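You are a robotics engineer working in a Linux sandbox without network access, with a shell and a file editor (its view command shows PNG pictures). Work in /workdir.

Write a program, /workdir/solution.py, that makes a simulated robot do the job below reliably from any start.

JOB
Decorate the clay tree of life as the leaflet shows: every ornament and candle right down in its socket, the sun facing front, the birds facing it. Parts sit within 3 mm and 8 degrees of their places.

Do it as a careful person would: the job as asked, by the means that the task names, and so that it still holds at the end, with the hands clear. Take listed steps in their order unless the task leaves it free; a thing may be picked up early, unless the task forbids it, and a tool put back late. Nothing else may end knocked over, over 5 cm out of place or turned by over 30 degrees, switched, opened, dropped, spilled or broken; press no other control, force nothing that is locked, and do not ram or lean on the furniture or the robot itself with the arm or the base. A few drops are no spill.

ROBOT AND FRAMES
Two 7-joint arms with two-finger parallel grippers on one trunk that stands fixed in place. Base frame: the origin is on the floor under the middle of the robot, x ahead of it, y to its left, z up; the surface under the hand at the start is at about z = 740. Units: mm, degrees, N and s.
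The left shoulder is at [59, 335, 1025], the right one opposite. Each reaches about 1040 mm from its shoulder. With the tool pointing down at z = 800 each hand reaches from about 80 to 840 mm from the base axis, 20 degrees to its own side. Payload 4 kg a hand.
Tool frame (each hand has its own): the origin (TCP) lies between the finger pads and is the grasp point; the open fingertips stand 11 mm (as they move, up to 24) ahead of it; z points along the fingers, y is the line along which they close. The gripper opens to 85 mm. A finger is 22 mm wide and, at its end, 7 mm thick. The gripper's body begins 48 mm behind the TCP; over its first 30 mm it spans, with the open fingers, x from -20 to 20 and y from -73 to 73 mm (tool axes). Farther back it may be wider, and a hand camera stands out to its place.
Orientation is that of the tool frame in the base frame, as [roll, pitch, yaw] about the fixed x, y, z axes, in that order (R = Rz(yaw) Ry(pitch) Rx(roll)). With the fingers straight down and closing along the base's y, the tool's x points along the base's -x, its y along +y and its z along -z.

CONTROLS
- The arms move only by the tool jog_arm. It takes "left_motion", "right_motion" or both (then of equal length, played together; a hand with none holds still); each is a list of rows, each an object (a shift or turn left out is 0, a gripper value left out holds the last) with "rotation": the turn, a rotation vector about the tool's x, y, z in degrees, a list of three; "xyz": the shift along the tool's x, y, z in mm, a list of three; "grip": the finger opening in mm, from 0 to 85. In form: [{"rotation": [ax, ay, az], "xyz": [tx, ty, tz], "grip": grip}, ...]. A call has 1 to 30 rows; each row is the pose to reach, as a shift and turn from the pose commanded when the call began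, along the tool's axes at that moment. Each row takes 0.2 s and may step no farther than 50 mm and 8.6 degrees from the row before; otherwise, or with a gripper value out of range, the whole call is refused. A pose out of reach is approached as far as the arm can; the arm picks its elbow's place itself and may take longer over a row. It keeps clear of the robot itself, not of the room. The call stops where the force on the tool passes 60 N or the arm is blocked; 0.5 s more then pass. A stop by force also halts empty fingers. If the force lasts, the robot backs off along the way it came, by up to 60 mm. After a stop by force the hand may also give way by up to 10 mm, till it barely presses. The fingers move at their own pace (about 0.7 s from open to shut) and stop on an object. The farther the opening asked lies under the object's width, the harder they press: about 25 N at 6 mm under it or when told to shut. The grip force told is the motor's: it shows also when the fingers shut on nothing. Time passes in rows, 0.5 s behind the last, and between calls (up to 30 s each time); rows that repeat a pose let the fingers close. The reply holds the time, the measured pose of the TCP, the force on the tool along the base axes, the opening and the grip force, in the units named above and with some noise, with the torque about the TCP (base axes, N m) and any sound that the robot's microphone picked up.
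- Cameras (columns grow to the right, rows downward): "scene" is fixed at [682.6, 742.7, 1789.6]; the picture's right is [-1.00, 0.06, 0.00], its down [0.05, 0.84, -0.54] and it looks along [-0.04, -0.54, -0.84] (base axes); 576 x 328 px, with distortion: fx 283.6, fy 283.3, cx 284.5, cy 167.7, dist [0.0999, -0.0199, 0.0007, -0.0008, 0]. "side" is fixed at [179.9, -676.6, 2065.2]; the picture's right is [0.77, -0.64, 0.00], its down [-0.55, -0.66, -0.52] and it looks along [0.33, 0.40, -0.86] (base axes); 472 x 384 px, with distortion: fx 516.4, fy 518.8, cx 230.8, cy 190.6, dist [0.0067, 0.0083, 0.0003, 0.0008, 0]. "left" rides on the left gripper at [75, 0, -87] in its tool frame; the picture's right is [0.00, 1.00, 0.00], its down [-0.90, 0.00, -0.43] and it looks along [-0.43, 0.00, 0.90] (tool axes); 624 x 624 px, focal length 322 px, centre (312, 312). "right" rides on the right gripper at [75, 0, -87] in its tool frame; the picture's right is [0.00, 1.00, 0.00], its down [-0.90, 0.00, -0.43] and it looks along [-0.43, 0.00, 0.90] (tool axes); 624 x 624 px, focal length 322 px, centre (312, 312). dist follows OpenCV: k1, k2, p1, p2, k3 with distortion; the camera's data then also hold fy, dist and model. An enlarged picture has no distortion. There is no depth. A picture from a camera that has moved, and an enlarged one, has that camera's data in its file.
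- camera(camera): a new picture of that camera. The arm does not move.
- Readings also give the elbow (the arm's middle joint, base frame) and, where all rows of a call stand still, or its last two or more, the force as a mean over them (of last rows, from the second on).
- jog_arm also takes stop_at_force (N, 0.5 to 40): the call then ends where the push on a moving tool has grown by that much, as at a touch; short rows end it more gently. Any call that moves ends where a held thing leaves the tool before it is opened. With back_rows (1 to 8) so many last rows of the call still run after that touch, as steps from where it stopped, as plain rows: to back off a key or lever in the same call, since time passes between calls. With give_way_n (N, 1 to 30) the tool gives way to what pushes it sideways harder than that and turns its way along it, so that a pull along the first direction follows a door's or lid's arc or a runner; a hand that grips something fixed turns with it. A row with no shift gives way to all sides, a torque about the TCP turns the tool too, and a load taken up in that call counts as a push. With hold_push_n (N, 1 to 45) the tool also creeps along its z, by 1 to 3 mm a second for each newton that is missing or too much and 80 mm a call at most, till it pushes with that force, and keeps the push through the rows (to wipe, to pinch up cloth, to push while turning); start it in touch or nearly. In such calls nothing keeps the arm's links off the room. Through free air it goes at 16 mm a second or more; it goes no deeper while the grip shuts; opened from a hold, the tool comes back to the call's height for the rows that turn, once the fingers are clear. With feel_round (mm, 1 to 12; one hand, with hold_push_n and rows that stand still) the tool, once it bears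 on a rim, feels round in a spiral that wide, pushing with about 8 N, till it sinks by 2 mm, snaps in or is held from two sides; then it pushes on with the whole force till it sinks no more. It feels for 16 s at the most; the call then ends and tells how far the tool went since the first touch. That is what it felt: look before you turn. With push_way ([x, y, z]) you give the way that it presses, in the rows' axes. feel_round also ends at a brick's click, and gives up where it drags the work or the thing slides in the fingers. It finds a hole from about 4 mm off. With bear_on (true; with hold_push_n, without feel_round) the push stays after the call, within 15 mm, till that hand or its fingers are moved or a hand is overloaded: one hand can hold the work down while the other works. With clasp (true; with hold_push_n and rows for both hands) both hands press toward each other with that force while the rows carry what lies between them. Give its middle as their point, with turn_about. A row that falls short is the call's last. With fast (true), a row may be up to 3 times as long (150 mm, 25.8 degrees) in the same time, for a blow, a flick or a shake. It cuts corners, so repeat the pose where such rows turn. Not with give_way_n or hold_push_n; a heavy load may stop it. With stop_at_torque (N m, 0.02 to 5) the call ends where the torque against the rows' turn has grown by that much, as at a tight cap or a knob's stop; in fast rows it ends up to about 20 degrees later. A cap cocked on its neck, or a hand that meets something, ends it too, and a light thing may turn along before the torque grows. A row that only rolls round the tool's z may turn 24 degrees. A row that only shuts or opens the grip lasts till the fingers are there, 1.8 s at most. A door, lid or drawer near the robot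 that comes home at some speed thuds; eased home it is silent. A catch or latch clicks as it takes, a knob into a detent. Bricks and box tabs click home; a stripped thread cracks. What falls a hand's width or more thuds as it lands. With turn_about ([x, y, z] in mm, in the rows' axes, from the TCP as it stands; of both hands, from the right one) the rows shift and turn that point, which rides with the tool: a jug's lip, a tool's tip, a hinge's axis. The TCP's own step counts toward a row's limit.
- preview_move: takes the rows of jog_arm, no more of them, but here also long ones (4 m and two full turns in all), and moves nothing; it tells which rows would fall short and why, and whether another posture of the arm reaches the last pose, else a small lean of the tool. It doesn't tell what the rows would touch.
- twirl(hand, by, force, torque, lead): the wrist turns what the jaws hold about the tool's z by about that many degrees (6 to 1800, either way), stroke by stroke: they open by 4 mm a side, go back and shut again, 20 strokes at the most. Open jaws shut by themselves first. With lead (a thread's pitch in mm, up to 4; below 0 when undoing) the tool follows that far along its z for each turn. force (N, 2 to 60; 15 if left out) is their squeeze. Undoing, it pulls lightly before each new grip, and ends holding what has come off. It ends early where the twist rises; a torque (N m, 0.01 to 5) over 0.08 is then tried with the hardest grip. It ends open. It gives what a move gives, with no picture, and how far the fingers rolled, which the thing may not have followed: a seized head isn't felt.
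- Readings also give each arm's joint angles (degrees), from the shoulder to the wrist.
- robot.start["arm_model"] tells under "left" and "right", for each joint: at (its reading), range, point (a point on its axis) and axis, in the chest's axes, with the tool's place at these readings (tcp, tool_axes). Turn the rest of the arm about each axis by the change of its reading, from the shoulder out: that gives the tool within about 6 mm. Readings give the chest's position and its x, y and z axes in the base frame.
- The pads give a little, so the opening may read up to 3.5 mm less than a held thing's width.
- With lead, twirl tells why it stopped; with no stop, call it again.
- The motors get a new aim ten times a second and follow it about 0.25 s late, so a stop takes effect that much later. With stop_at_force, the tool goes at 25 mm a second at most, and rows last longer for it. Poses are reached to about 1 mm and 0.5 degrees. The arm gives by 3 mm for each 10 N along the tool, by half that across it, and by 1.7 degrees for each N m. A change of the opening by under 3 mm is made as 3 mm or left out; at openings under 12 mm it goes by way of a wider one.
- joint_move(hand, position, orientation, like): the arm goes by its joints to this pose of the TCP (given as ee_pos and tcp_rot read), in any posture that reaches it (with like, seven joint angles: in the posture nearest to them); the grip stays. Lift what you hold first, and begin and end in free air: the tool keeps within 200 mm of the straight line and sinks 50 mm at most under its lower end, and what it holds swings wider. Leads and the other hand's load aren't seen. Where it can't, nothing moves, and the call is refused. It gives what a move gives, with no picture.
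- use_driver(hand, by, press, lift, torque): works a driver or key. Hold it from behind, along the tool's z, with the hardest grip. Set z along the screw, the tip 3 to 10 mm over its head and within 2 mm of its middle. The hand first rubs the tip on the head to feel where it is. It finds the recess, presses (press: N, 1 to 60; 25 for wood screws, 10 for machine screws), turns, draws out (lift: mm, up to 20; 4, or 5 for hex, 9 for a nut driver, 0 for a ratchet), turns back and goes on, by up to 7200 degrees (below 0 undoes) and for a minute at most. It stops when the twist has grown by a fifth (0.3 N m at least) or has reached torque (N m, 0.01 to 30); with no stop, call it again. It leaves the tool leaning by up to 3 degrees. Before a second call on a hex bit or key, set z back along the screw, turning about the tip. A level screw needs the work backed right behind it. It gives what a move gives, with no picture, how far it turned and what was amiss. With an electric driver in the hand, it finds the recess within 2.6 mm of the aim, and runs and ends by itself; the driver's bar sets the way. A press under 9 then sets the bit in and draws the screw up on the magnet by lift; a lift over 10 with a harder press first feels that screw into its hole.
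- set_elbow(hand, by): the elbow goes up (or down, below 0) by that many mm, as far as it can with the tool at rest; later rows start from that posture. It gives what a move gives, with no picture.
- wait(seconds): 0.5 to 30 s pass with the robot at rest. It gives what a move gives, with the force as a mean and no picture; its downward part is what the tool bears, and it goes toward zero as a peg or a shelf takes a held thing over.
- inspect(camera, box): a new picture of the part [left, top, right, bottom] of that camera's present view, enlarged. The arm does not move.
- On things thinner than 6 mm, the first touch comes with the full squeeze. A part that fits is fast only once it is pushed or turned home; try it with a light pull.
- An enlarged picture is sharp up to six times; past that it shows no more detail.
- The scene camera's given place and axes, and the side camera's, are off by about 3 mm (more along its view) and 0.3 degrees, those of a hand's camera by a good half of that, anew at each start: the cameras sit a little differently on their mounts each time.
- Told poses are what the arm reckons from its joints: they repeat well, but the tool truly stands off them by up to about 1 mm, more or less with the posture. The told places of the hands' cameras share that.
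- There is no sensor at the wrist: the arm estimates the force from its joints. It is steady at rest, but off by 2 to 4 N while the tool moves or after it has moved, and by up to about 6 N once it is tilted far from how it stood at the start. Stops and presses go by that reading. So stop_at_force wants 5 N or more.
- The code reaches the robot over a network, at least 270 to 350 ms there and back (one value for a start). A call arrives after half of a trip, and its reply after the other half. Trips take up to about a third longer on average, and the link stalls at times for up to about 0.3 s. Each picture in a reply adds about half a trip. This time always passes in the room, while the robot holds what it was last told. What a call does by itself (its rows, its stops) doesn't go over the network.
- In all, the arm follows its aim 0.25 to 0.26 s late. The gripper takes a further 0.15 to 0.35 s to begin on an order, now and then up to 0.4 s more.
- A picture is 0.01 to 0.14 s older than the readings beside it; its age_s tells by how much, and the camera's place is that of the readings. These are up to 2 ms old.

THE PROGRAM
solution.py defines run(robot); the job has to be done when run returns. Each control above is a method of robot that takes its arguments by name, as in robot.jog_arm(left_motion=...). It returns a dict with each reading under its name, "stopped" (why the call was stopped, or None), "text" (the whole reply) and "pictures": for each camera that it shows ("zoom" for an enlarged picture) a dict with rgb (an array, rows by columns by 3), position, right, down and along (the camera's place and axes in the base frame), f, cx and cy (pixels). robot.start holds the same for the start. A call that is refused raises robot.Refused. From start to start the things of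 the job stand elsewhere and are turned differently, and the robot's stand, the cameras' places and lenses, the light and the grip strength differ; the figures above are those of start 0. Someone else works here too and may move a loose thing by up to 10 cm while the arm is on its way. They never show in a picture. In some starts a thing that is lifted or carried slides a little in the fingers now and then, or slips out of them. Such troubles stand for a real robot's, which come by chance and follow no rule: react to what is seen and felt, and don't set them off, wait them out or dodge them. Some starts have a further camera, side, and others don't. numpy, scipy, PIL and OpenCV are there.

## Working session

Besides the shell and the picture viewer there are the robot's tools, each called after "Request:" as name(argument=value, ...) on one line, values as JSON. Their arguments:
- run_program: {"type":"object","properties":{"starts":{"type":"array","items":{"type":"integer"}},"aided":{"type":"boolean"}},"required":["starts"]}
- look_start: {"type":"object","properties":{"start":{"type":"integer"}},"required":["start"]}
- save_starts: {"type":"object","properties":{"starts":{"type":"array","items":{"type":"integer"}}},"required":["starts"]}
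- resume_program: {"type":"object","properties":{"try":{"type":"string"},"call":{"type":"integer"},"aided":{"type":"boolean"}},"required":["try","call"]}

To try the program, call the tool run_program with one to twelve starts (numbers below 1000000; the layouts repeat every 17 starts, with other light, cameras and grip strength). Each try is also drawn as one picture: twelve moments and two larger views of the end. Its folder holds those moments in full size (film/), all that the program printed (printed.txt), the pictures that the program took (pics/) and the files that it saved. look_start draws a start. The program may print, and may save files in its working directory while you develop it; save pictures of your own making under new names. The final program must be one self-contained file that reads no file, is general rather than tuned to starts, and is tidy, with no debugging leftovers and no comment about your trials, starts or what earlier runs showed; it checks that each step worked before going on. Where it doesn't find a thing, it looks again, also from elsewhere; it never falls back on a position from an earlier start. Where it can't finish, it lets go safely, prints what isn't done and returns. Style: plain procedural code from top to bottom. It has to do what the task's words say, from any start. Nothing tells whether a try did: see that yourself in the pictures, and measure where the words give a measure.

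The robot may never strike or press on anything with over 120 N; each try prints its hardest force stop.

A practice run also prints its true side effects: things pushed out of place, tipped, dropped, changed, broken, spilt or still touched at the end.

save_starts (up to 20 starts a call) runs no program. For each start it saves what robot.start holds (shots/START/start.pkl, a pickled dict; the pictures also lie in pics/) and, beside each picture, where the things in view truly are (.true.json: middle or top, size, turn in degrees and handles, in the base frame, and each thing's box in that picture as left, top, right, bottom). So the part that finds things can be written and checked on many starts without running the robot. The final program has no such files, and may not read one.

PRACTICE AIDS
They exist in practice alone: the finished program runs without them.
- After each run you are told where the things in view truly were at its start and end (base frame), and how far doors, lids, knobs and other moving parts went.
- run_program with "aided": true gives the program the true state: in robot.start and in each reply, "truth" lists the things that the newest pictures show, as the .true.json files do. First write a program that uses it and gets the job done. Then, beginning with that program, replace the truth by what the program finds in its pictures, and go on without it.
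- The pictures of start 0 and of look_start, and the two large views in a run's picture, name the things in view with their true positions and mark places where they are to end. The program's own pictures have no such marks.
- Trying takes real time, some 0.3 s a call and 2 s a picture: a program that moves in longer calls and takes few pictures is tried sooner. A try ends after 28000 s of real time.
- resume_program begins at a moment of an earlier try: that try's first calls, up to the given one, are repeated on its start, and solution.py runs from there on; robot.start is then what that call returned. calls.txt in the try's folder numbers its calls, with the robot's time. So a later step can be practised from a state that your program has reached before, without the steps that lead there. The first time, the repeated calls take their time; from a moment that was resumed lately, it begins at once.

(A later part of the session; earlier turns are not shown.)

```bash
cd /workdir && cat dev/p2.py
```

```text
# ---------------------------------------------------------------- pictures

# Each colour is a stroke in the plane of log(red / green) and log(blue / green), taken
# against the table's grey: its two ends and its width.
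COLOURS = {"red": ((0.95, -0.03), (1.6, -0.25), 0.15), "pink": ((0.45, 0.28), (1.0, 0.55), 0.15),
           "blue": ((-0.2, 0.4), (-0.55, 0.75), 0.17), "green": ((-0.4, -0.4), (-0.8, -0.7), 0.2),
           "yellow": ((0.22, -0.8), (0.28, -2.2), 0.14), "orange": ((0.55, -0.6), (0.8, -1.4), 0.12),
           "clay": ((0.45, -0.28), (0.8, -0.6), 0.1), "wood": ((0.15, -0.25), (0.3, -0.47), 0.06),
           "wax": ((0.03, -0.16), (0.21, -0.4), 0.035), "pale wax": ((0.04, -0.18), (0.09, -0.25), 0.03),
           "peg": ((0.22, -0.28), (0.38, -0.55), 0.09),
           "grey": ((-0.02, 0.02), (0.02, -0.02), 0.035),
           "white": ((-0.02, 0.02), (0.08, -0.1), 0.07), "print": ((0.22, -0.14), (0.8, -0.55), 0.08)}


def project(pic, points):
    local = carry(inverse(pic["pose"]), points)
    return pic["f"] * local[..., :2] / np.maximum(local[..., 2:], 1.0) + pic["centre"]


def depth(pic, points):
    return (points - pic["pose"][:3, 3]) @ pic["pose"][:3, 2]


def at_height(pic, pixels, z):
    """Where the rays through these pixels meet the level z."""
    flat = (np.asarray(pixels, float) - pic["centre"]) / pic["f"]
    ray = flat @ pic["pose"][:3, :2].T + pic["pose"][:3, 2]
    return pic["pose"][:3, 3] + ray * (z - pic["pose"][2, 3]) / np.minimum(ray[..., 2:], -1e-3)


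def sample(image, pixels):
    """The image at these pixels (rows by columns by 2), and 0 outside it."""
    return cv2.remap(image, pixels.astype(np.float32), None, cv2.INTER_LINEAR)


def paint(image, pixels, value):
    hull = cv2.convexHull(np.clip(pixels, -4000, 4000).astype(np.float32))
    cv2.fillConvexPoly(image, np.round(hull * 8).astype(np.int32), value, shift=3)


def told(shot):
    """The camera's pose as the robot tells it."""
    pose = shift(*shot["position"])
    pose[:3, :3] = Rotation.from_matrix(np.c_[shot["right"], shot["down"], shot["along"]]).as_matrix()
    return pose


def make_picture(shot, hand, tool, opening, offset, grey):
    """A hand camera's picture, with the camera's corrected pose and a mask of the free view."""
    pose = shift(*(tool[:3, :3] @ offset)) @ told(shot)
    pic = {"rgb": np.asarray(shot["rgb"], np.float32), "pose": pose, "f": shot["f"], "hand": hand,
           "centre": np.array([shot["cx"], shot["cy"]]) - 0.5, "tool": tool, "opening": opening,
           "grey": grey, "maps": {}}
    free = np.ones(pic["rgb"].shape[:2], np.float32)
    for low, high, rounding in finger_boxes(opening):
        for side in (-1, 1):
            box = block(np.subtract(low, rounding + 0.6), np.add(high, rounding + 0.6)) * (1, side, 1)
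            paint(free, project(pic, carry(tool, box)), 0)
    free[max(int(pic["centre"][1] + 0.64 * pic["f"]), 0):] = 0
    pic["free"] = free
    return pic


def table_grey(pics):
    """The table's colour in these pictures, as the two log ratios."""
    found = []
    for pic in pics:
        rgb = pic["rgb"][(pic["free"] > 0) & (pic["rgb"].min(2) > 80)][::7]
        ratios = np.log((rgb[:, [0, 2]] + 4) / (rgb[:, [1]] + 4))
        found.append(ratios[np.abs(ratios - (0.05, -0.07)).max(1) < 0.16])
    return np.median(np.vstack(found), 0)


def likeness(pic, colour):
    """For each pixel, how well it matches the colour, from 0 to 1."""
    maps = pic["maps"]
    if not maps:
        soft = cv2.GaussianBlur(pic["rgb"], (0, 0), 0.7) + 4
        maps["ratios"] = np.log(soft[..., [0, 2]] / soft[..., [1]]) - np.float32(pic["grey"])
        maps["light"] = soft.max(2)
    if colour not in maps:
        if colour in ("dark", "hole"):
            maps[colour] = np.clip(((110 if colour == "dark" else 150) - maps["light"]) / 40, 0, 1)
        else:
            a, b, width = (np.float32(v) for v in COLOURS[colour])
            along = np.clip((maps["ratios"] - a) @ (b - a) / ((b - a) @ (b - a)), 0, 1)
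            off = ((maps["ratios"] - a - along[..., None] * (b - a)) ** 2).sum(2) / width ** 2
            floor = 60 if colour in ("white", "wax", "pale wax", "wood", "print") else 20
            maps[colour] = np.clip((maps["light"] - floor) / 25, 0, 1) / (1 + (off / 2) ** 2)
    return maps[colour]


def in_view(pic, point, border=8):
    u, v = project(pic, point)
    rows, columns = pic["free"].shape
    return (depth(pic, point) > 50 and border < u < columns - border and border < v < rows - border
            and pic["free"][int(v), int(u)] > 0)


def outline(pic, pieces, blinds):
    """Points on the visible outline of placed pieces: place, pixel, outward normal and colour."""
    everything = list(pieces) + [(None, points) for points in blinds]
    pixels = [project(pic, points) for _, points in everything]
    depths = [depth(pic, points.mean(0)) for _, points in everything]
    labels = np.zeros(pic["free"].shape, np.float32)
    for i in np.argsort(depths)[::-1]:
        if depths[i] > 40:
            paint(labels, pixels[i], float(i + 1))
    names = np.array([""] + [colour or "blind" for colour, _ in everything])
    found = []
    for i, (colour, points) in enumerate(pieces):
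        if depths[i] < 40:
            continue
        ring = cv2.convexHull(pixels[i].astype(np.float32), returnPoints=False)[:, 0]
        ring = np.r_[ring, ring[0]]
        sides = np.diff(pixels[i][ring], axis=0)
        lengths = np.linalg.norm(sides, axis=1) + 1e-9
        ends = np.cumsum(lengths)
        marks = np.arange(0.5, ends[-1], max(2.5, ends[-1] / 80, pic["f"] / depths[i]))
        k = np.searchsorted(ends, marks)
        back = ((ends[k] - marks) / lengths[k])[:, None]
        place = points[ring[k + 1]] * (1 - back) + points[ring[k]] * back
        found.append(np.c_[place, np.c_[sides[k, 1], -sides[k, 0]] / lengths[k, None], np.full(len(k), i + 1)])
    found = np.vstack(found + [np.zeros((0, 6))])
    place, normal, own = found[:, :3], found[:, 3:5], found[:, 5].astype(int)
    pixel = project(pic, place)
    size = np.array(labels.shape[::-1]) - 1
    inner, outer = (np.clip(np.round(pixel + d * normal), 0, size).astype(int).T[::-1] for d in (-1.2, 2.5))
    keep = ((pixel > 4) & (pixel < size - 4)).all(1) & (labels[tuple(inner)] == own)
    beyond = labels[tuple(outer)].astype(int)
    keep &= (names[beyond] != names[own]) & (names[beyond] != "blind")
    between = np.abs(carry(inverse(pic["tool"]), place)[:, 1]) < pic["opening"] / 2 - 1
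    keep &= between | (names[own] == "dark") | ((pic["free"][tuple(inner)] > 0) & (pic["free"][tuple(outer)] > 0))
    return place[keep], pixel[keep], normal[keep], names[own][keep]


def find_edges(pic, pieces, blinds, reach):
    """Looks across the outline, up to reach, for the picture's edges.

    Gives for each point its place, the direction across, the gap to the edge, the edge's
    quality from 0 to 1 and the size of a pixel there.
    """
    place, pixel, normal, colours = outline(pic, pieces, blinds)
    if not len(place):
        return np.zeros((0, 9))
    grain = depth(pic, place) / pic["f"]
    span = max(reach / np.median(grain), 2.0)
    step = max(span / 12, 0.5)
    side = max(2, int(round(2 / step)))
    ticks = np.arange(-int(span / step) - side, int(span / step) + side + 1) * step
    line = pixel[:, None] + normal[:, None] * ticks[:, None]
    rgb = np.sqrt(sample(pic["rgb"], line))
    like = np.zeros(line.shape[:2], np.float32)
    for colour in set(colours):
        like[colours == colour] = sample(likeness(pic, colour), line[colours == colour])
    slope = np.linalg.norm(ndimage.gaussian_filter1d(rgb, max(0.7 / step, 0.7), axis=1, order=1), axis=2)[:, side:-side]
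    contrast = np.linalg.norm(rgb[:, 2 * side:] - rgb[:, :-2 * side], axis=2)
    inside, outside = like[:, :-2 * side], like[:, 2 * side:]
    plain = np.isin(colours, ("white", "wax", "peg"))[:, None]
    quality = np.minimum(contrast / 1.2, 1) * inside * (1 - np.where(plain, 0.4, 0.8) * outside)
    ticks = ticks[side:-side]
    best = (quality * np.sqrt(slope) * np.exp(-0.5 * (ticks / span) ** 2)).argmax(1)
    near = np.abs(ticks - ticks[best, None]) <= max(1.5, step)
    weight = slope ** 2 * near + 1e-12
    gap = (weight @ ticks) / weight.sum(1) * grain
    axes, flat = pic["pose"][:3, :3], (pixel - pic["centre"]) / pic["f"]
    across = normal @ axes[:, :2].T - (normal * flat).sum(1)[:, None] * axes[:, 2]
    return np.c_[place, across, gap, quality[np.arange(len(best)), best], grain]


def placed(shape, pose):
    return [(colour, carry(pose, points)) for colour, points in shape]


def fit(pics, shape, pose, loose, reaches, blinds=(), axes=np.eye(3), pivot=None):
    """Moves a shape onto the edges in the pictures; gives its pose and the share of its outline found.

    loose tells how far it is free to shift along and to turn about the axes, at the pivot.
    """
    if pivot is None:
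        pivot = np.mean([points.mean(0) for _, points in shape], 0)
    stiff, total, support = 1 / np.square(loose, dtype=float), np.zeros(6), 0.0
    for reach in reaches:
        edges = np.vstack([find_edges(pic, placed(shape, pose), blinds, reach) for pic in pics] + [np.zeros((0, 9))])
        if len(edges) < 8:
            return pose, 0.0
        middle = carry(pose, pivot)
        across, gap, quality, grain = edges[:, 3:6], edges[:, 6], edges[:, 7], edges[:, 8]
        slopes = np.c_[across @ axes, np.radians(np.cross(edges[:, :3] - middle, across)) @ axes]
        noise = np.hypot(0.15, 0.5 * grain)
        trust = quality / noise ** 2 * min(1.0, 60 / len(edges))
        change = np.zeros(6)
        for scale in (reach, reach / 2, reach / 3, reach / 4):
            weight = trust / (1 + ((gap - slopes @ change) / np.maximum(scale, 2 * noise)) ** 2) ** 2
            change = np.linalg.solve(slopes.T * weight @ slopes + np.diag(stiff), slopes.T @ (weight * gap) - stiff * total)
        total += change
        spin = np.eye(4)
        spin[:3, :3] = Rotation.from_rotvec(axes @ change[3:], degrees=True).as_matrix()
        pose = shift(*(middle + axes @ change[:3])) @ spin @ shift(*-middle) @ pose
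        support = np.mean((np.abs(gap - slopes @ change) < 0.45 + grain) & (quality > 0.2))
    return pose, support


def scan(pics, marks, around, spans, steps):
    """The upright pose on a grid of x, y and yaw at which marks best meet their colours, and its score.

    marks is a list of points, colour and weight.
    """
    grid = np.stack(np.meshgrid(*(c + np.arange(-s, s + d / 2, d) for c, s, d in zip(around, spans, steps))), -1).reshape(-1, 3)
    c, s = np.cos(np.radians(grid[:, 2:])), np.sin(np.radians(grid[:, 2:]))
    score = np.zeros(len(grid))
    for points, colour, weight in marks:
        x, y, z = np.asarray(points, float).T
        places = np.float32(np.stack([grid[:, :1] + c * x - s * y, grid[:, 1:2] + s * x + c * y, TABLE + z + 0 * c], -1))
        hits, views = np.zeros((2,) + places.shape[:2])
        for pic in pics:
            blur = 0.3 * steps[0] * pic["f"] / max(pic["pose"][2, 3] - TABLE, 100)
            both = cv2.GaussianBlur(np.dstack([likeness(pic, colour) * pic["free"], pic["free"]]), (0, 0), blur)
            seen = sample(both, project(pic, places))
            hits += seen[..., 0]
            views += seen[..., 1]
        score += weight * (hits / (views + 0.3)).mean(1)
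    return grid[score.argmax()], score.max()


def upright(x, y, yaw, z=TABLE):
    return shift(x, y, z) @ turn("z", yaw)


def plan_view(pics, colour, z):
    """The colour's likeness at the level z over the work area, in cells of 3 mm, and the cells' places."""
    x, y = np.meshgrid(np.arange(240, 1020, 3.0), np.arange(-720, 760, 3.0))
    places = np.dstack([x, y, np.full_like(x, z)])
    hits, views = np.zeros((2,) + x.shape)
    for pic in pics:
        pixels = project(pic, places)
        hits += sample(likeness(pic, colour) * pic["free"], pixels)
        views += sample(pic["free"], pixels)
    return hits / (views + 0.1), places


# ---------------------------------------------------------------- finding the things

FOOT = lathe([(1, 0), (1, 8), (0.85, 13), (0.3, 22)], 48) * (110, 80, 1)
RACK_HOLES = [(x, y, RACK_HEIGHT) for x in (-70, 0, 70) for y in (-70, 0, 70)]
RACK = [("wood", block((-RACK_SIDE / 2, -RACK_SIDE / 2, RACK_HEIGHT - 0.5), (RACK_SIDE / 2, RACK_SIDE / 2, RACK_HEIGHT)))]
LEAFLET_SIZE = (426.0, 305.0)
LEAFLET_LEAN = turn("y", 30)


def seat(tree, index):
    """The pose of the part that belongs in this socket."""
    kind, mouth, yaw = SOCKETS[index]
    return tree @ shift(*mouth) @ shift(z=-sink(kind)) @ turn("z", yaw)


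def sink(kind):
    """How deep a part goes into its hole."""
    return 18.5 if kind == "candle" else PEG


def showing(kind, sunk):
    """A part's shape without what is hidden when it stands in a hole."""
    if not sunk:
        return SHAPES[kind]
    return [(colour, np.maximum(points, (-99, -99, sink(kind)))) for colour, points in SHAPES[kind] if colour != "peg"]


def tree_shape(filled):
    return [piece for i, (kind, mouth, _) in enumerate(SOCKETS) for piece in socket_shape(kind, mouth)[:1 if i in filled else 2]]


def worn(tree, filled):
    """The pieces of the parts in the tree, which hide what is behind them."""
    return [points for i in filled for _, points in placed(showing(SOCKETS[i][0], True), seat(tree, i))]


def find_tree(pics, filled):
    """The tree's pose, by its clay and then by its sockets, and the share of their outlines found."""
    clay, places = plan_view(pics, "clay", TABLE + 14)
    middle = places.reshape(-1, 3)[cv2.blur(clay, (45, 45)).argmax()]
    boughs = np.vstack([branch(mouth)[5:13:3] for _, mouth, _ in SOCKETS])
    rim = lathe([(1, 8)], 24)
    marks = [(boughs, "clay", 1.0), (rim * (100, 70, 1), "clay", 0.5), (rim * (120, 90, 1), "clay", -0.5)]
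    rough, _ = scan(pics, marks, (*middle[:2], 0), (32, 32, 180), (8, 8, 5))
    fits = []
    for half_turn in (0, 180):
        tree = upright(*scan(pics, marks, rough + (0, 0, half_turn), (12, 12, 6), (3, 3, 1))[0])
        fits.append(fit(pics, tree_shape(filled), tree, (20, 20, 1, 0.1, 0.1, 8), (7, 5, 3, 2, 1.5), worn(tree, filled)))
    return max(fits, key=lambda result: result[1])


def find_table(pics):
    """The outline of the grey top on which the work stands."""
    grey, places = plan_view(pics, "grey", TABLE)
    mask = cv2.morphologyEx(np.uint8(grey > 0.5), cv2.MORPH_OPEN, np.ones((7, 7), np.uint8))
    _, labels, stats, _ = cv2.connectedComponentsWithStats(mask)
    large = np.flatnonzero(stats[1:, 4] > 0.2 * stats[1:, 4].max()) + 1
    return cv2.convexHull(np.float32(places[np.isin(labels, large)][:, :2]))


def on_table(table, point):
    """How far the point is inside the table's outline."""
    return cv2.pointPolygonTest(table, (float(point[0]), float(point[1])), True)


def find_racks(pics):
    wood, places = plan_view(pics, "wood", TABLE + RACK_HEIGHT)
    mask = cv2.morphologyEx(np.uint8(wood > 0.45), cv2.MORPH_OPEN, np.ones((5, 5), np.uint8))
    racks = []
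    for contour in cv2.findContours(mask, cv2.RETR_EXTERNAL, cv2.CHAIN_APPROX_NONE)[0]:
        (x, y), sides, yaw = cv2.minAreaRect(np.float32(places[contour[:, 0, 1], contour[:, 0, 0], :2]))
        if np.abs(np.subtract(sides, RACK_SIDE)).max() < 35:
            racks.append(fit(pics, RACK, upright(x, y, yaw), (20, 20, 0.1, 0.01, 0.01, 10), (12, 6, 3, 2))[0])
    return racks


def find_leaflet(pics):
    """The leaflet's pose, by the six drawings on it."""
    drawings = ((-2, 36, 10), (-137, 58, 32), (135, 167, 11), (134, 24, 10), (-2, 165, 10), (-137, 164, 10))
    ink = [(0, y + a, z + b * (half - 7)) for y, z, half in drawings for a in (-24, 0, 24) for b in (-1, 1)]
    paper = [(0, y + a, z - half - 7) for y, z, half in drawings for a in (-35, 0, 35)] + [(0, y, 104) for y in (-170, -137, -104)]
    marks = [(carry(LEAFLET_LEAN, ink), "print", 1.0), (carry(LEAFLET_LEAN, paper), "print", -0.5),
             (carry(LEAFLET_LEAN, paper), "white", 0.3)]
    guess, _ = scan(pics, marks, (840, 0, 0), (208, 544, 24), (16, 32, 6))
    guess, _ = scan(pics, marks, guess, (20, 32, 6), (5, 8, 1.5))
    guess, score = scan(pics, marks, guess, (6, 9, 2), (2, 3, 0.5))
    return upright(*guess), score


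# For each part: the colour that gives it away, the middle of its head, its symmetry
# about the peg, and the ways it can lie, as its lean and its roll about the peg.
LOOKS = {"yellow flower": ("yellow", (0, 0, 36), 60, ((65, 0), (170, 0))),
         "pink flower": ("pink", (0, 0, 36), 60, ((65, 0), (170, 0))),
         "blue flower": ("blue", (0, 0, 36), 60, ((65, 0), (170, 0))),
         "apple": ("red", (0, 0, 35.4), 0, ((73, 0),)),
         "leaf": ("green", (0, 0, 38), 180, ((96, 90),)),
         "sun": ("orange", (0, 0, 43), 180, ((94, 90),)),
         "bird": ("blue", (-3, 0, 35), 360, ((84, 90), (84, 270))),
         "candle": ("pale wax", (0, 0, 50), 0, ((90, 0),))}


def corners(kind):
    return np.vstack([points for _, points in SHAPES[kind]])


def resting(kind, lean, roll, level):
    """The part's pose over the origin when it rests on this level, with its head toward x."""
    pose = turn("y", lean) @ turn("z", roll) @ shift(*np.negative(LOOKS[kind][1]))
    return shift(z=level - carry(pose, corners(kind))[:, 2].min()) @ pose


def stances(kind):
    """The ways a part may be met: its pose over the origin, the yaws to try, and what bears it."""
    _, _, symmetry, lying = LOOKS[kind]
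    yaws = np.arange(0, max(symmetry, 1), 15)
    found = [(resting(kind, 0, 0, TABLE + RACK_HEIGHT - sink(kind)), yaws, "hole")]
    for bearer, level in (("table", TABLE), ("rack", TABLE + RACK_HEIGHT)):
        found += [(resting(kind, 0, 0, level), yaws, bearer)]
        found += [(resting(kind, lean, roll, level), np.arange(0, 360, 20), bearer) for lean, roll in lying]
    return found


def bearers(racks, point):
    """What may bear a part whose head is over this point."""
    for rack in racks:
        local = carry(inverse(rack), point)[:2]
        if np.linalg.norm(np.array(RACK_HOLES)[:, :2] - local, axis=1).min() < 9:
            return ("hole", "rack")
        if np.abs(local).max() < RACK_SIDE / 2 + 5:
            return ("rack",) if np.abs(local).max() < RACK_SIDE / 2 - 5 else ("rack", "table")
    return ("table",)


def match(pic, kind, pose, sunk, slack, patches):
    """How well the part's colours match the picture within slack of this pose: score and best pose."""
    colour, head = LOOKS[kind][:2]
    middle = carry(pose, head)
    scale, at = depth(pic, middle) / pic["f"], project(pic, middle)
    pieces = placed(showing(kind, sunk), pose)
    shades = sorted({c for c, _ in pieces})
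    labels = np.zeros((97, 97), np.uint8)
    for shade, points in sorted(pieces, key=lambda piece: -depth(pic, piece[1].mean(0))):
        paint(labels, (project(pic, points) - at) * scale + 48, shades.index(shade) + 1)
    key = (round(at[0]), round(at[1]), round(scale, 2))
    if key not in patches:
        ticks = np.arange(-48 - slack, 49 + slack) / scale
        window = np.dstack(np.meshgrid(at[0] + ticks, at[1] + ticks))
        free = sample(pic["free"], window)
        patches[key] = {c: sample(likeness(pic, c), window) * free + 0.4 * (1 - free) for c, _ in SHAPES[kind]}
    halo = np.float32(cv2.dilate(labels, np.ones((11, 11), np.uint8)) > 0) * (labels == 0)
    total, area = 0.0, 1e-6
    for i, shade in enumerate(shades):
        weight = {"white": 0.3, "peg": 0.5}.get(shade, 1.0)
        stencil = np.float32(labels == i + 1) * weight
        area += stencil.sum()
        total = total + cv2.matchTemplate(patches[key][shade], stencil - 0.7 * halo * (shade in colour), cv2.TM_CCORR)
    row, column = np.unravel_index(total.argmax(), total.shape)
    moved = at_height(pic, at + (np.array([column, row]) - slack) / scale, middle[2]) - middle
    return total.max() / area, shift(*moved) @ pose


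def blobs(pic, kind, table):
    """The pixels at which patches of the part's colour lie, the largest first."""
    mask = np.uint8(likeness(pic, LOOKS[kind][0]) * pic["free"] > 0.5)
    mask = cv2.morphologyEx(mask, cv2.MORPH_OPEN, np.ones((3, 3), np.uint8))
    _, _, stats, middles = cv2.connectedComponentsWithStats(mask)
    found = []
    for box, pixel in zip(stats[1:], middles[1:]):
        place = at_height(pic, pixel, TABLE + 30)
        area = box[4] * (depth(pic, place) / pic["f"]) ** 2
        if on_table(table, place) > -25 and (40 if kind in ("bird", "candle") else 110) < area < 3500:
            found.append((area, pixel))
    return [pixel for _, pixel in sorted(found, key=lambda blob: -blob[0])]


def settle(pics, kind, pose, sunk, reaches=(5, 3, 2, 1.5)):
    """Fits a part to the pictures that show it, and rates the result."""
    head = LOOKS[kind][1]
    pics = sorted((pic for pic in pics if in_view(pic, carry(pose, head))), key=lambda pic: depth(pic, carry(pose, head)))[:4]
    standing = lean_of(pose) < 12
    loose = (10, 10, 0.2, 0.5, 0.5, 15) if standing else (10, 10, 2 if len(pics) > 1 else 0.5, 3, 3, 15)
    pose, support = fit(pics, showing(kind, sunk), pose, loose, reaches, pivot=head)
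    scores = sorted(match(pic, kind, pose, sunk, 1, {})[0] for pic in pics)[-2:]
    return {"kind": kind, "pose": pose, "sunk": sunk, "support": support, "score": (np.mean(scores or [0]) + support) / 2}


def identify(pics, pic, kind, pixel, racks):
    """The best reading of the patch at this pixel as such a part, or None."""
    readings, patches, head = [], {}, LOOKS[kind][1]
    for pose, yaws, bearer in stances(kind):
        x, y, _ = at_height(pic, pixel, carry(pose, head)[2])
        score, pose = max((match(pic, kind, upright(x, y, yaw, 0) @ pose, bearer == "hole", 14, patches) for yaw in yaws),
                          key=lambda reading: reading[0])
        if bearer in bearers(racks, carry(pose, head)):
            readings.append((score, pose, bearer == "hole"))
    least = max([0.35] + [score - 0.15 for score, _, _ in readings])
    parts = [settle(pics, kind, pose, sunk) for score, pose, sunk in readings if score >= least]
    return max(parts, key=lambda part: part["score"] + 0.06 * part["sunk"] + 0.03 * (lean_of(part["pose"]) < 12), default=None)


def head_of(part):
    return carry(part["pose"], LOOKS[part["kind"]][1])


def on_leaflet(pic, pixel, leaflet):
    sheet = carry(leaflet @ LEAFLET_LEAN, block((0, -LEAFLET_SIZE[0] / 2, 18), (0, LEAFLET_SIZE[0] / 2, LEAFLET_SIZE[1])))
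    return cv2.pointPolygonTest(cv2.convexHull(np.float32(project(pic, sheet))), tuple(map(float, pixel)), False) > 0


def find_parts(world, pics, kinds):
    """The loose parts of these kinds that the pictures show, the surest first."""
    tree, table, racks, leaflet = (world[name] for name in ("tree", "table", "racks", "leaflet"))
    found = []
    sockets = [(carry(tree, np.add(mouth, (0, 0, up))), 22) for _, mouth, _ in SOCKETS for up in (-10, 22)]
    for kind in kinds:
        for pic in pics:
            for pixel in blobs(pic, kind, table):
                taken = sockets + [(head_of(part), 24 if part["kind"] in (kind, "bird") else 12)
                                   for part in found if part["score"] > 0.7]
                if any(np.linalg.norm(project(pic, point) - pixel) * depth(pic, point) / pic["f"] < radius
                       for point, radius in taken) or (leaflet is not None and on_leaflet(pic, pixel, leaflet)):
                    continue
                found += filter(None, [identify(pics, pic, kind, pixel, racks)])
    parts = []
    for part in sorted(found, key=lambda part: -part["score"]):
        if (part["score"] > 0.5 and on_table(table, head_of(part)) > 3
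                and all(np.linalg.norm(head_of(part) - head_of(other)) > 20 for other in parts)):
            parts.append(part)
    return parts


def camera_offset(pics):
    """How far the camera truly sits from its told place, in the tool's frame, by the fingers in its pictures."""
    shifts = []
    for pic in pics:
        pose, support = fit([pic], pad_shape(pic["opening"]), pic["tool"], (5, 5, 5, 0.01, 0.01, 0.01), (5, 3, 2, 1, 0.6))
        if support > 0.3:
            shifts.append(-(inverse(pic["tool"]) @ pose)[:3, 3])
    return np.median(shifts, 0) if shifts else np.zeros(3)
```

```bash
cd /workdir && cat dev/p3.py
```

```text
# ---------------------------------------------------------------- room for the hand
# A hand's station is the x, y and z of its TCP, the heading of its fingers (which counts
# whole turns), their tilt from the vertical toward that heading, and their roll.

SIDES = {"left": 1, "right": -1}
FINGERS_DOWN = np.diag([-1.0, 1.0, -1.0, 1.0])
WRIST, UPPER_ARM, FOREARM = 309.0, 420.5, 314.5
STRETCH = 727.0
HAND_BOXES = [((-20, -42, -95), (20, 42, -50), 3.0), ((-20, -20, -160), (20, 20, -110), 21.0),
              ((-18, -18, -330), (18, 18, -180), 35.0), ((35, -16, -125), (103, 16, -80), 4.0),
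              ((35, -48, -190), (86, 48, -130), 4.0), ((-56, -22, -128), (-30, 22, -80), 4.0)]


def pose_of(station):
    return shift(*station[:3]) @ turn("z", station[3]) @ turn("y", -station[4]) @ turn("x", station[5]) @ FINGERS_DOWN


def station_of(pose, near):
    level = pose @ FINGERS_DOWN
    tilt, roll = np.degrees([np.arcsin(np.clip(level[2, 0], -1, 1)), np.arctan2(level[2, 1], level[2, 2])])
    return np.array([*pose[:3, 3], near + wrap(yaw_of(level) - near), tilt, roll])


def wrist_of(world, hand, pose):
    """The way from the shoulder to the wrist, and its bearing."""
    way = pose[:3, 3] - WRIST * pose[:3, 2] - world["shoulder"][hand]
    return way, np.degrees(np.arctan2(way[1], way[0]))


def raised(station, by):
    return station + (0, 0, by, 0, 0, 0)


def backed(station, by):
    return np.r_[station[:3] - by * pose_of(station)[:3, 2], station[3:]]


def spare_reach(world, hand, station):
    """How far the arm is from the nearest of its limits; 3 mm count as a degree."""
    pose = pose_of(station)
    way, bearing = wrist_of(world, hand, pose)
    length = np.linalg.norm(way)
    slope = np.arcsin(way[2] / length) - np.arccos(np.clip((FOREARM ** 2 + length ** 2 - UPPER_ARM ** 2) / (2 * FOREARM * length), -1, 1))
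    forearm = np.r_[np.cos(slope) * way[:2] / np.linalg.norm(way[:2]), np.sin(slope)]
    bend = np.degrees(np.arccos(np.clip(forearm @ pose[:3, 2], -1, 1)))
    twist = SIDES[hand] * (station[3] - bearing)
    return min(STRETCH - length, np.linalg.norm(way[:2]) - 270, 3 * min(114 - bend, bend - 18), 1.2 * min(twist + 20, 375 - twist))


def within_reach(world, hand, station):
    """The station, drawn toward the shoulder as far as the arm's length requires."""
    way, _ = wrist_of(world, hand, pose_of(station))
    over = np.linalg.norm(way[:2]) - np.sqrt(max(STRETCH ** 2 - way[2] ** 2, 0))
    return station - np.r_[max(over, 0) * way[:2] / np.linalg.norm(way[:2]), 0, 0, 0, 0]


def cloud(shape, radius=1.0):
    """Points that fill a shape, each with a radius."""
    points = np.vstack([(t * piece[:, None] + (1 - t) * piece[::3]).reshape(-1, 3)
                        for _, piece in shape for t in (1, 0.75, 0.5, 0.25)])
    points = points[np.argsort(-np.linalg.norm(points - points.mean(0), axis=1))]
    points = points[np.unique(np.floor(points / 5), axis=0, return_index=True)[1]]
    return np.c_[points, np.full(len(points), radius)]


def grid(xs, ys, zs, radius):
    return np.array([(x, y, z, radius) for x in xs for y in ys for z in zs], float)


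def tree_cloud():
    foot = grid(np.arange(-108, 109, 9), np.arange(-81, 82, 9), [0], 8)
    out = np.hypot(foot[:, 0] / 104, foot[:, 1] / 74)
    foot[:, 2] = 16 - 13 * out
    return np.vstack([foot[out < 1], grid([0], [45], np.arange(15, 150, 8), 19)]
                     + [np.c_[branch(mouth), np.full(16, 11)] for _, mouth, _ in SOCKETS]
                     + [cloud(socket_shape(kind, mouth)[:1]) for kind, mouth, _ in SOCKETS])


def leaflet_cloud():
    sheet = grid([0], np.linspace(-0.5, 0.5, 36) * LEAFLET_SIZE[0], np.linspace(0, 1, 26) * LEAFLET_SIZE[1], 7)
    return np.c_[carry(LEAFLET_LEAN, sheet[:, :3]), sheet[:, 3]]


CLOUDS = {kind: cloud(shape) for kind, shape in SHAPES.items()}
CLOUDS.update(tree=tree_cloud(), leaflet=leaflet_cloud(),
              rack=grid(*[np.linspace(3 - RACK_SIDE / 2, RACK_SIDE / 2 - 3, 25)] * 2, [RACK_HEIGHT - 4], 3))


def obstacles(world, without=None):
    """Everything on the table as points with a radius, but for this part."""
    things = ([("tree", world["tree"]), ("leaflet", world["leaflet"])] + [("rack", rack) for rack in world["racks"]]
              + [(part["kind"], part["pose"]) for part in world["parts"] if part is not without]
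              + [(SOCKETS[i][0], seat(world["tree"], i)) for i in world["filled"]])
    return np.vstack([np.c_[carry(pose, CLOUDS[name][:, :3]), CLOUDS[name][:, 3]] for name, pose in things if pose is not None]
                     + [np.zeros((0, 4))])


def hand_shape(opening, load=None):
    """The hand and what it holds, as the middles, half sizes and roundings of boxes."""
    boxes = finger_boxes(opening) + HAND_BOXES
    if load:
        girth = np.abs(CLOUDS[load["kind"]][:, :2]).max() + 1
        boxes = boxes + [(point, point, radius) for z, radius in ((3, 4), (10, 4), (18, 8), (38, girth), (56, 9))
                         for point in [carry(load["held"], (0, 0, z))]]
    low, high, rounding = (np.array(column, float) for column in zip(*boxes))
    return (low + high) / 2, (high - low) / 2, rounding


def clearance(things, shape, station):
    """The least gap between the hand, whose two sides are alike, and the table or a thing on it."""
    middles, halves, rounding = shape
    pose = pose_of(station)
    up = pose[2, :3]
    gap = pose[2, 3] + (middles @ (up[0], -abs(up[1]), up[2]) - halves @ np.abs(up) - rounding).min() - TABLE + 2
    local = (things[:, :3] - pose[:3, 3]) @ pose[:3, :3]
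    local[:, 1] = np.abs(local[:, 1])
    near = (np.abs(local[:, 0] - 25) < 115) & (local[:, 1] < 100) & (local[:, 2] < 100)
    if near.any():
        outside = np.maximum(np.abs(local[near, None] - middles) - halves, 0)
        gap = min(gap, (np.sqrt(np.einsum("ijk,ijk->ij", outside, outside)) - rounding - things[near, 3:]).min())
    return min(gap, 30.0)


def between(start, goal, step=30.0, swing=7.0):
    """Evenly spaced stations after the start, up to the goal."""
    change = goal - start
    count = int(np.ceil(max(np.linalg.norm(change[:3]) / step, np.abs(change[3:]).sum() / swing, 1)))
    return [start + change * (i + 1) / count for i in range(count)]


def routes(world, hand, start, goal, shape, things):
    """Ways through free air from the start to the goal, the lowest first."""
    ends = [(end, clearance(things, shape, end), spare_reach(world, hand, end)) for end in (start, goal)]
    least_reach = min(-8, *(reach - 8 for _, _, reach in ends))

    def free(station):
        wanted = min(14, *(gap - 1 + 0.2 * np.linalg.norm(station[:3] - end[:3]) for end, gap, _ in ends))
        return spare_reach(world, hand, station) > least_reach and clearance(things, shape, station) > wanted

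    low, high = sorted((start[2], goal[2]))
    for height in [None] + [h for h in high + np.array([0, 30, 60, 100, 150, 210, 280]) if h < max(1150, high + 1)]:
        for steep, inward in ((0, 0), (0, 110), (1, 0), (1, 110), (1, 220)) if height else ((0, 0),):
            corners = [start, goal]
            if height:
                first, last = (np.r_[end[:2], height, end[3], end[4] * (1 - steep), 0] for end in (start, goal))
                corners = [start, first, (first + last) / 2 - (inward, 0, 0, 0, 0, 0), last, goal]
            path = [s for a, b in zip(corners, corners[1:]) for s in between(a, b, 15, 3.5)]
            path = [within_reach(world, hand, s) for s in path[:-1]] + [goal]
            if all(free(station) for station in path[::-4]) and all(free(station) for station in path):
                yield path


def paced(start, path, step, swing=7.5):
    """The path as rows that start and end gently."""
    path = np.array([start] + path)
    changes = np.diff(path, axis=0)
    lengths = np.maximum(np.linalg.norm(changes[:, :3], axis=1) / step, np.abs(changes[:, 3:]).sum(1) / swing)
    marks = np.r_[0, np.cumsum(lengths + 1e-9)]
    count = int(np.ceil(marks[-1])) + 3
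    speeds = np.minimum(np.minimum(np.arange(1, count + 1), np.arange(count, 0, -1)), 4)
    times = np.cumsum(speeds) / speeds.sum() * marks[-1]
    return list(np.array([np.interp(times, marks, column) for column in path.T]).T)


# ---------------------------------------------------------------- choosing a grip

# For each part: the height at which it is held, and the ways round that the fingers can
# take it, as their headings in its frame, its width there, and what speaks against it.
FLOWER_GRIPS = (38.0, ((range(0, 360, 20), 36.5, 0),))
GRIPS = {"yellow flower": FLOWER_GRIPS, "pink flower": FLOWER_GRIPS, "blue flower": FLOWER_GRIPS,
         "apple": (35.4, ((range(0, 360, 20), 28.5, 0),)),
         "leaf": (40.0, (((0, 180), 7.0, 0), ((90, 270), 24.0, 12))),
         "sun": (43.0, (((0, 180), 12.0, 0), ((90, 270), 44.0, 12))),
         "bird": (34.0, (((0, 180), 20.5, 0), ((90, 270), 38.0, 20))),
         "candle": (50.0, ((range(0, 360, 20), 14.0, 0),))}
# The tilt against the peg and its cost: tilted forward, the hand's camera sees peg and hole.
TILTS = ((22, 0), (32, 0.5), (13, 2.5), (45, 3), (58, 6), (3, 8), (70, 10))
FINGER_ROOM = 14.0
LOOK_BACK = 70.0
HOVER = 6.0
DETOUR = 16.0


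def grips(kind):
    """Every grip on such a part: the tool's pose in its frame, the width and the cost."""
    height, ways_round = GRIPS[kind]
    return [(shift(z=height) @ turn("z", heading) @ turn("y", -tilt) @ FINGERS_DOWN @ shift(z=over - fingertip(width)),
             width, against + tilt_cost + shallow)
            for headings, width, against in ways_round for heading in headings for tilt, tilt_cost in TILTS
            for over, shallow in ((10, 0), (4.5, 5))]


def rate_station(world, hand, station, width, things):
    """The cost of taking or leaving a part here; infinite where the hand has no room or reach."""
    if abs(station[5]) > 25 or abs(station[4]) > 72:
        return np.inf
    visits = [station, raised(station, 30), backed(station, 25), within_reach(world, hand, backed(station, LOOK_BACK))]
    reach = min(spare_reach(world, hand, visit) for visit in visits[:3])
    if reach < 0:
        return np.inf
    shape, gap = hand_shape(width + FINGER_ROOM), 30.0
    for visit in visits:
        gap = min(gap, clearance(things, shape, visit))
        if gap < 2.5:
            return np.inf
    return 0.6 * max(12 - gap, 0) + 0.12 * max(30 - reach, 0) + 0.2 * abs(station[5])


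def stations_for(world, hand, pose, width, things, rated):
    """The usable stations for this pose of the tool, each after its cost; rated keeps the answers."""
    key = (hand, width, np.round(pose * 50).astype(int).tobytes())
    if key not in rated:
        bearing = wrist_of(world, hand, pose)[1]
        both = {round(station[3]): station for twist in (150, 205) for station in [station_of(pose, bearing + SIDES[hand] * twist)]}
        rated[key] = [(cost, station) for station in both.values()
                      for cost in [rate_station(world, hand, station, width, things)] if cost < np.inf]
    return rated[key]


def ways(world, part, start, goals):
    """The ways to take a part from the start and set it at one of the goals, the best first."""
    things, rated, found = obstacles(world, part), {}, []
    for hand in SIDES:
        for grip, width, cost in grips(part["kind"]):
            for pick_cost, pick in stations_for(world, hand, start @ grip, width, things, rated):
                pick_cost += sum(6 for failed in world["failed"] if np.abs(failed - pick).max() < 9)
                found += [{"part": part, "hand": hand, "grip": grip, "width": width, "goal": goal, "pick": pick,
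                           "cost": cost + pick_cost + place_cost + 0.012 * abs(place[3] - pick[3])}
                          for goal in goals
                          for place_cost, place in stations_for(world, hand, goal["pose"] @ grip, width, things, rated)]
    return sorted(found, key=lambda way: way["cost"])


def socket_goals(world, index):
    """The poses in this socket that come to the same for its part."""
    return [{"pose": seat(world["tree"], index) @ turn("z", yaw), "socket": index}
            for yaw in range(0, 360, LOOKS[SOCKETS[index][0]][2] or 20)]


def rest_goals(world, kind, near, part=None):
    """Poses near a point at which a part can wait: in the racks' free holes, or lying on the open table."""
    things = obstacles(world, part)
    holes = [(rack, hole, carry(rack, hole)) for rack in world["racks"] for hole in RACK_HOLES]
    holes = [(rack, hole) for rack, hole, place in sorted(holes, key=lambda entry: np.linalg.norm(entry[2] - near))
             if np.linalg.norm(things[:, :3] - (place + (0, 0, 24)), axis=1).min() > 20
             and (kind == "candle") == any(np.linalg.norm(place[:2] - wide) < 15 for wide in world["candle holes"])]
    goals = [{"pose": rack @ upright(*hole[:2], yaw, hole[2] - sink(kind)), "rack": rack, "hole": hole}
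             for rack, hole in holes[:10] for yaw in range(0, 360, 30)]
    spots = [np.array([x, y]) for x in range(420, 800, 40) for y in range(-600, 601, 40) if on_table(world["table"], (x, y)) > 70]
    spots.sort(key=lambda spot: np.linalg.norm(spot - near[:2]) / 8 - min(np.linalg.norm(things[:, :2] - spot, axis=1).min(), 110))
    return goals + [{"pose": upright(*spot, yaw, 0) @ resting(kind, lean, roll, TABLE)}
                    for spot in spots[:9:3] for lean, roll in LOOKS[kind][3] if lean < 120 for yaw in range(0, 360, 30)]


def plan(world, index):
    """The best way to bring a part to this socket or, failing that, to a rest from which there is one."""
    kind = SOCKETS[index][0]
    parts = [part for part in world["parts"] if part["kind"] == kind]
    empty = [i for i, socket in enumerate(SOCKETS) if socket[0] == kind and i not in world["filled"]]
    if not parts:
        return None
    apart = [[np.sum((head_of(part) - seat(world["tree"], i)[:3, 3]) ** 2) for i in empty] for part in parts]
    nearest = [parts[k] for k, i in zip(*optimize.linear_sum_assignment(apart)) if empty[i] == index]
    goals = socket_goals(world, index)
    options = [dict(way, cost=way["cost"] + 8 * all(part is not other for other in nearest))
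               for part in parts for way in ways(world, part, part["pose"], goals)[:1]]
    if all(way["cost"] > DETOUR + 4 for way in options):
        for part in nearest or parts:
            first_legs = {}
            for way in ways(world, part, part["pose"], rest_goals(world, kind, head_of(part), part)):
                same = (*way["goal"]["pose"][:3, 2:].round().ravel(), round(wrap(yaw_of(way["goal"]["pose"]), LOOKS[kind][2] or 1)))
                first_legs.setdefault(same, way)
            for way in list(first_legs.values())[:45]:
                onward = [second["cost"] for second in ways(world, part, way["goal"]["pose"], goals)[:1]]
                options.append(dict(way, cost=DETOUR + way["cost"] + min(onward + [60 if "rack" in way["goal"] else 80])))
    return min(options, key=lambda way: way["cost"], default=None)
```

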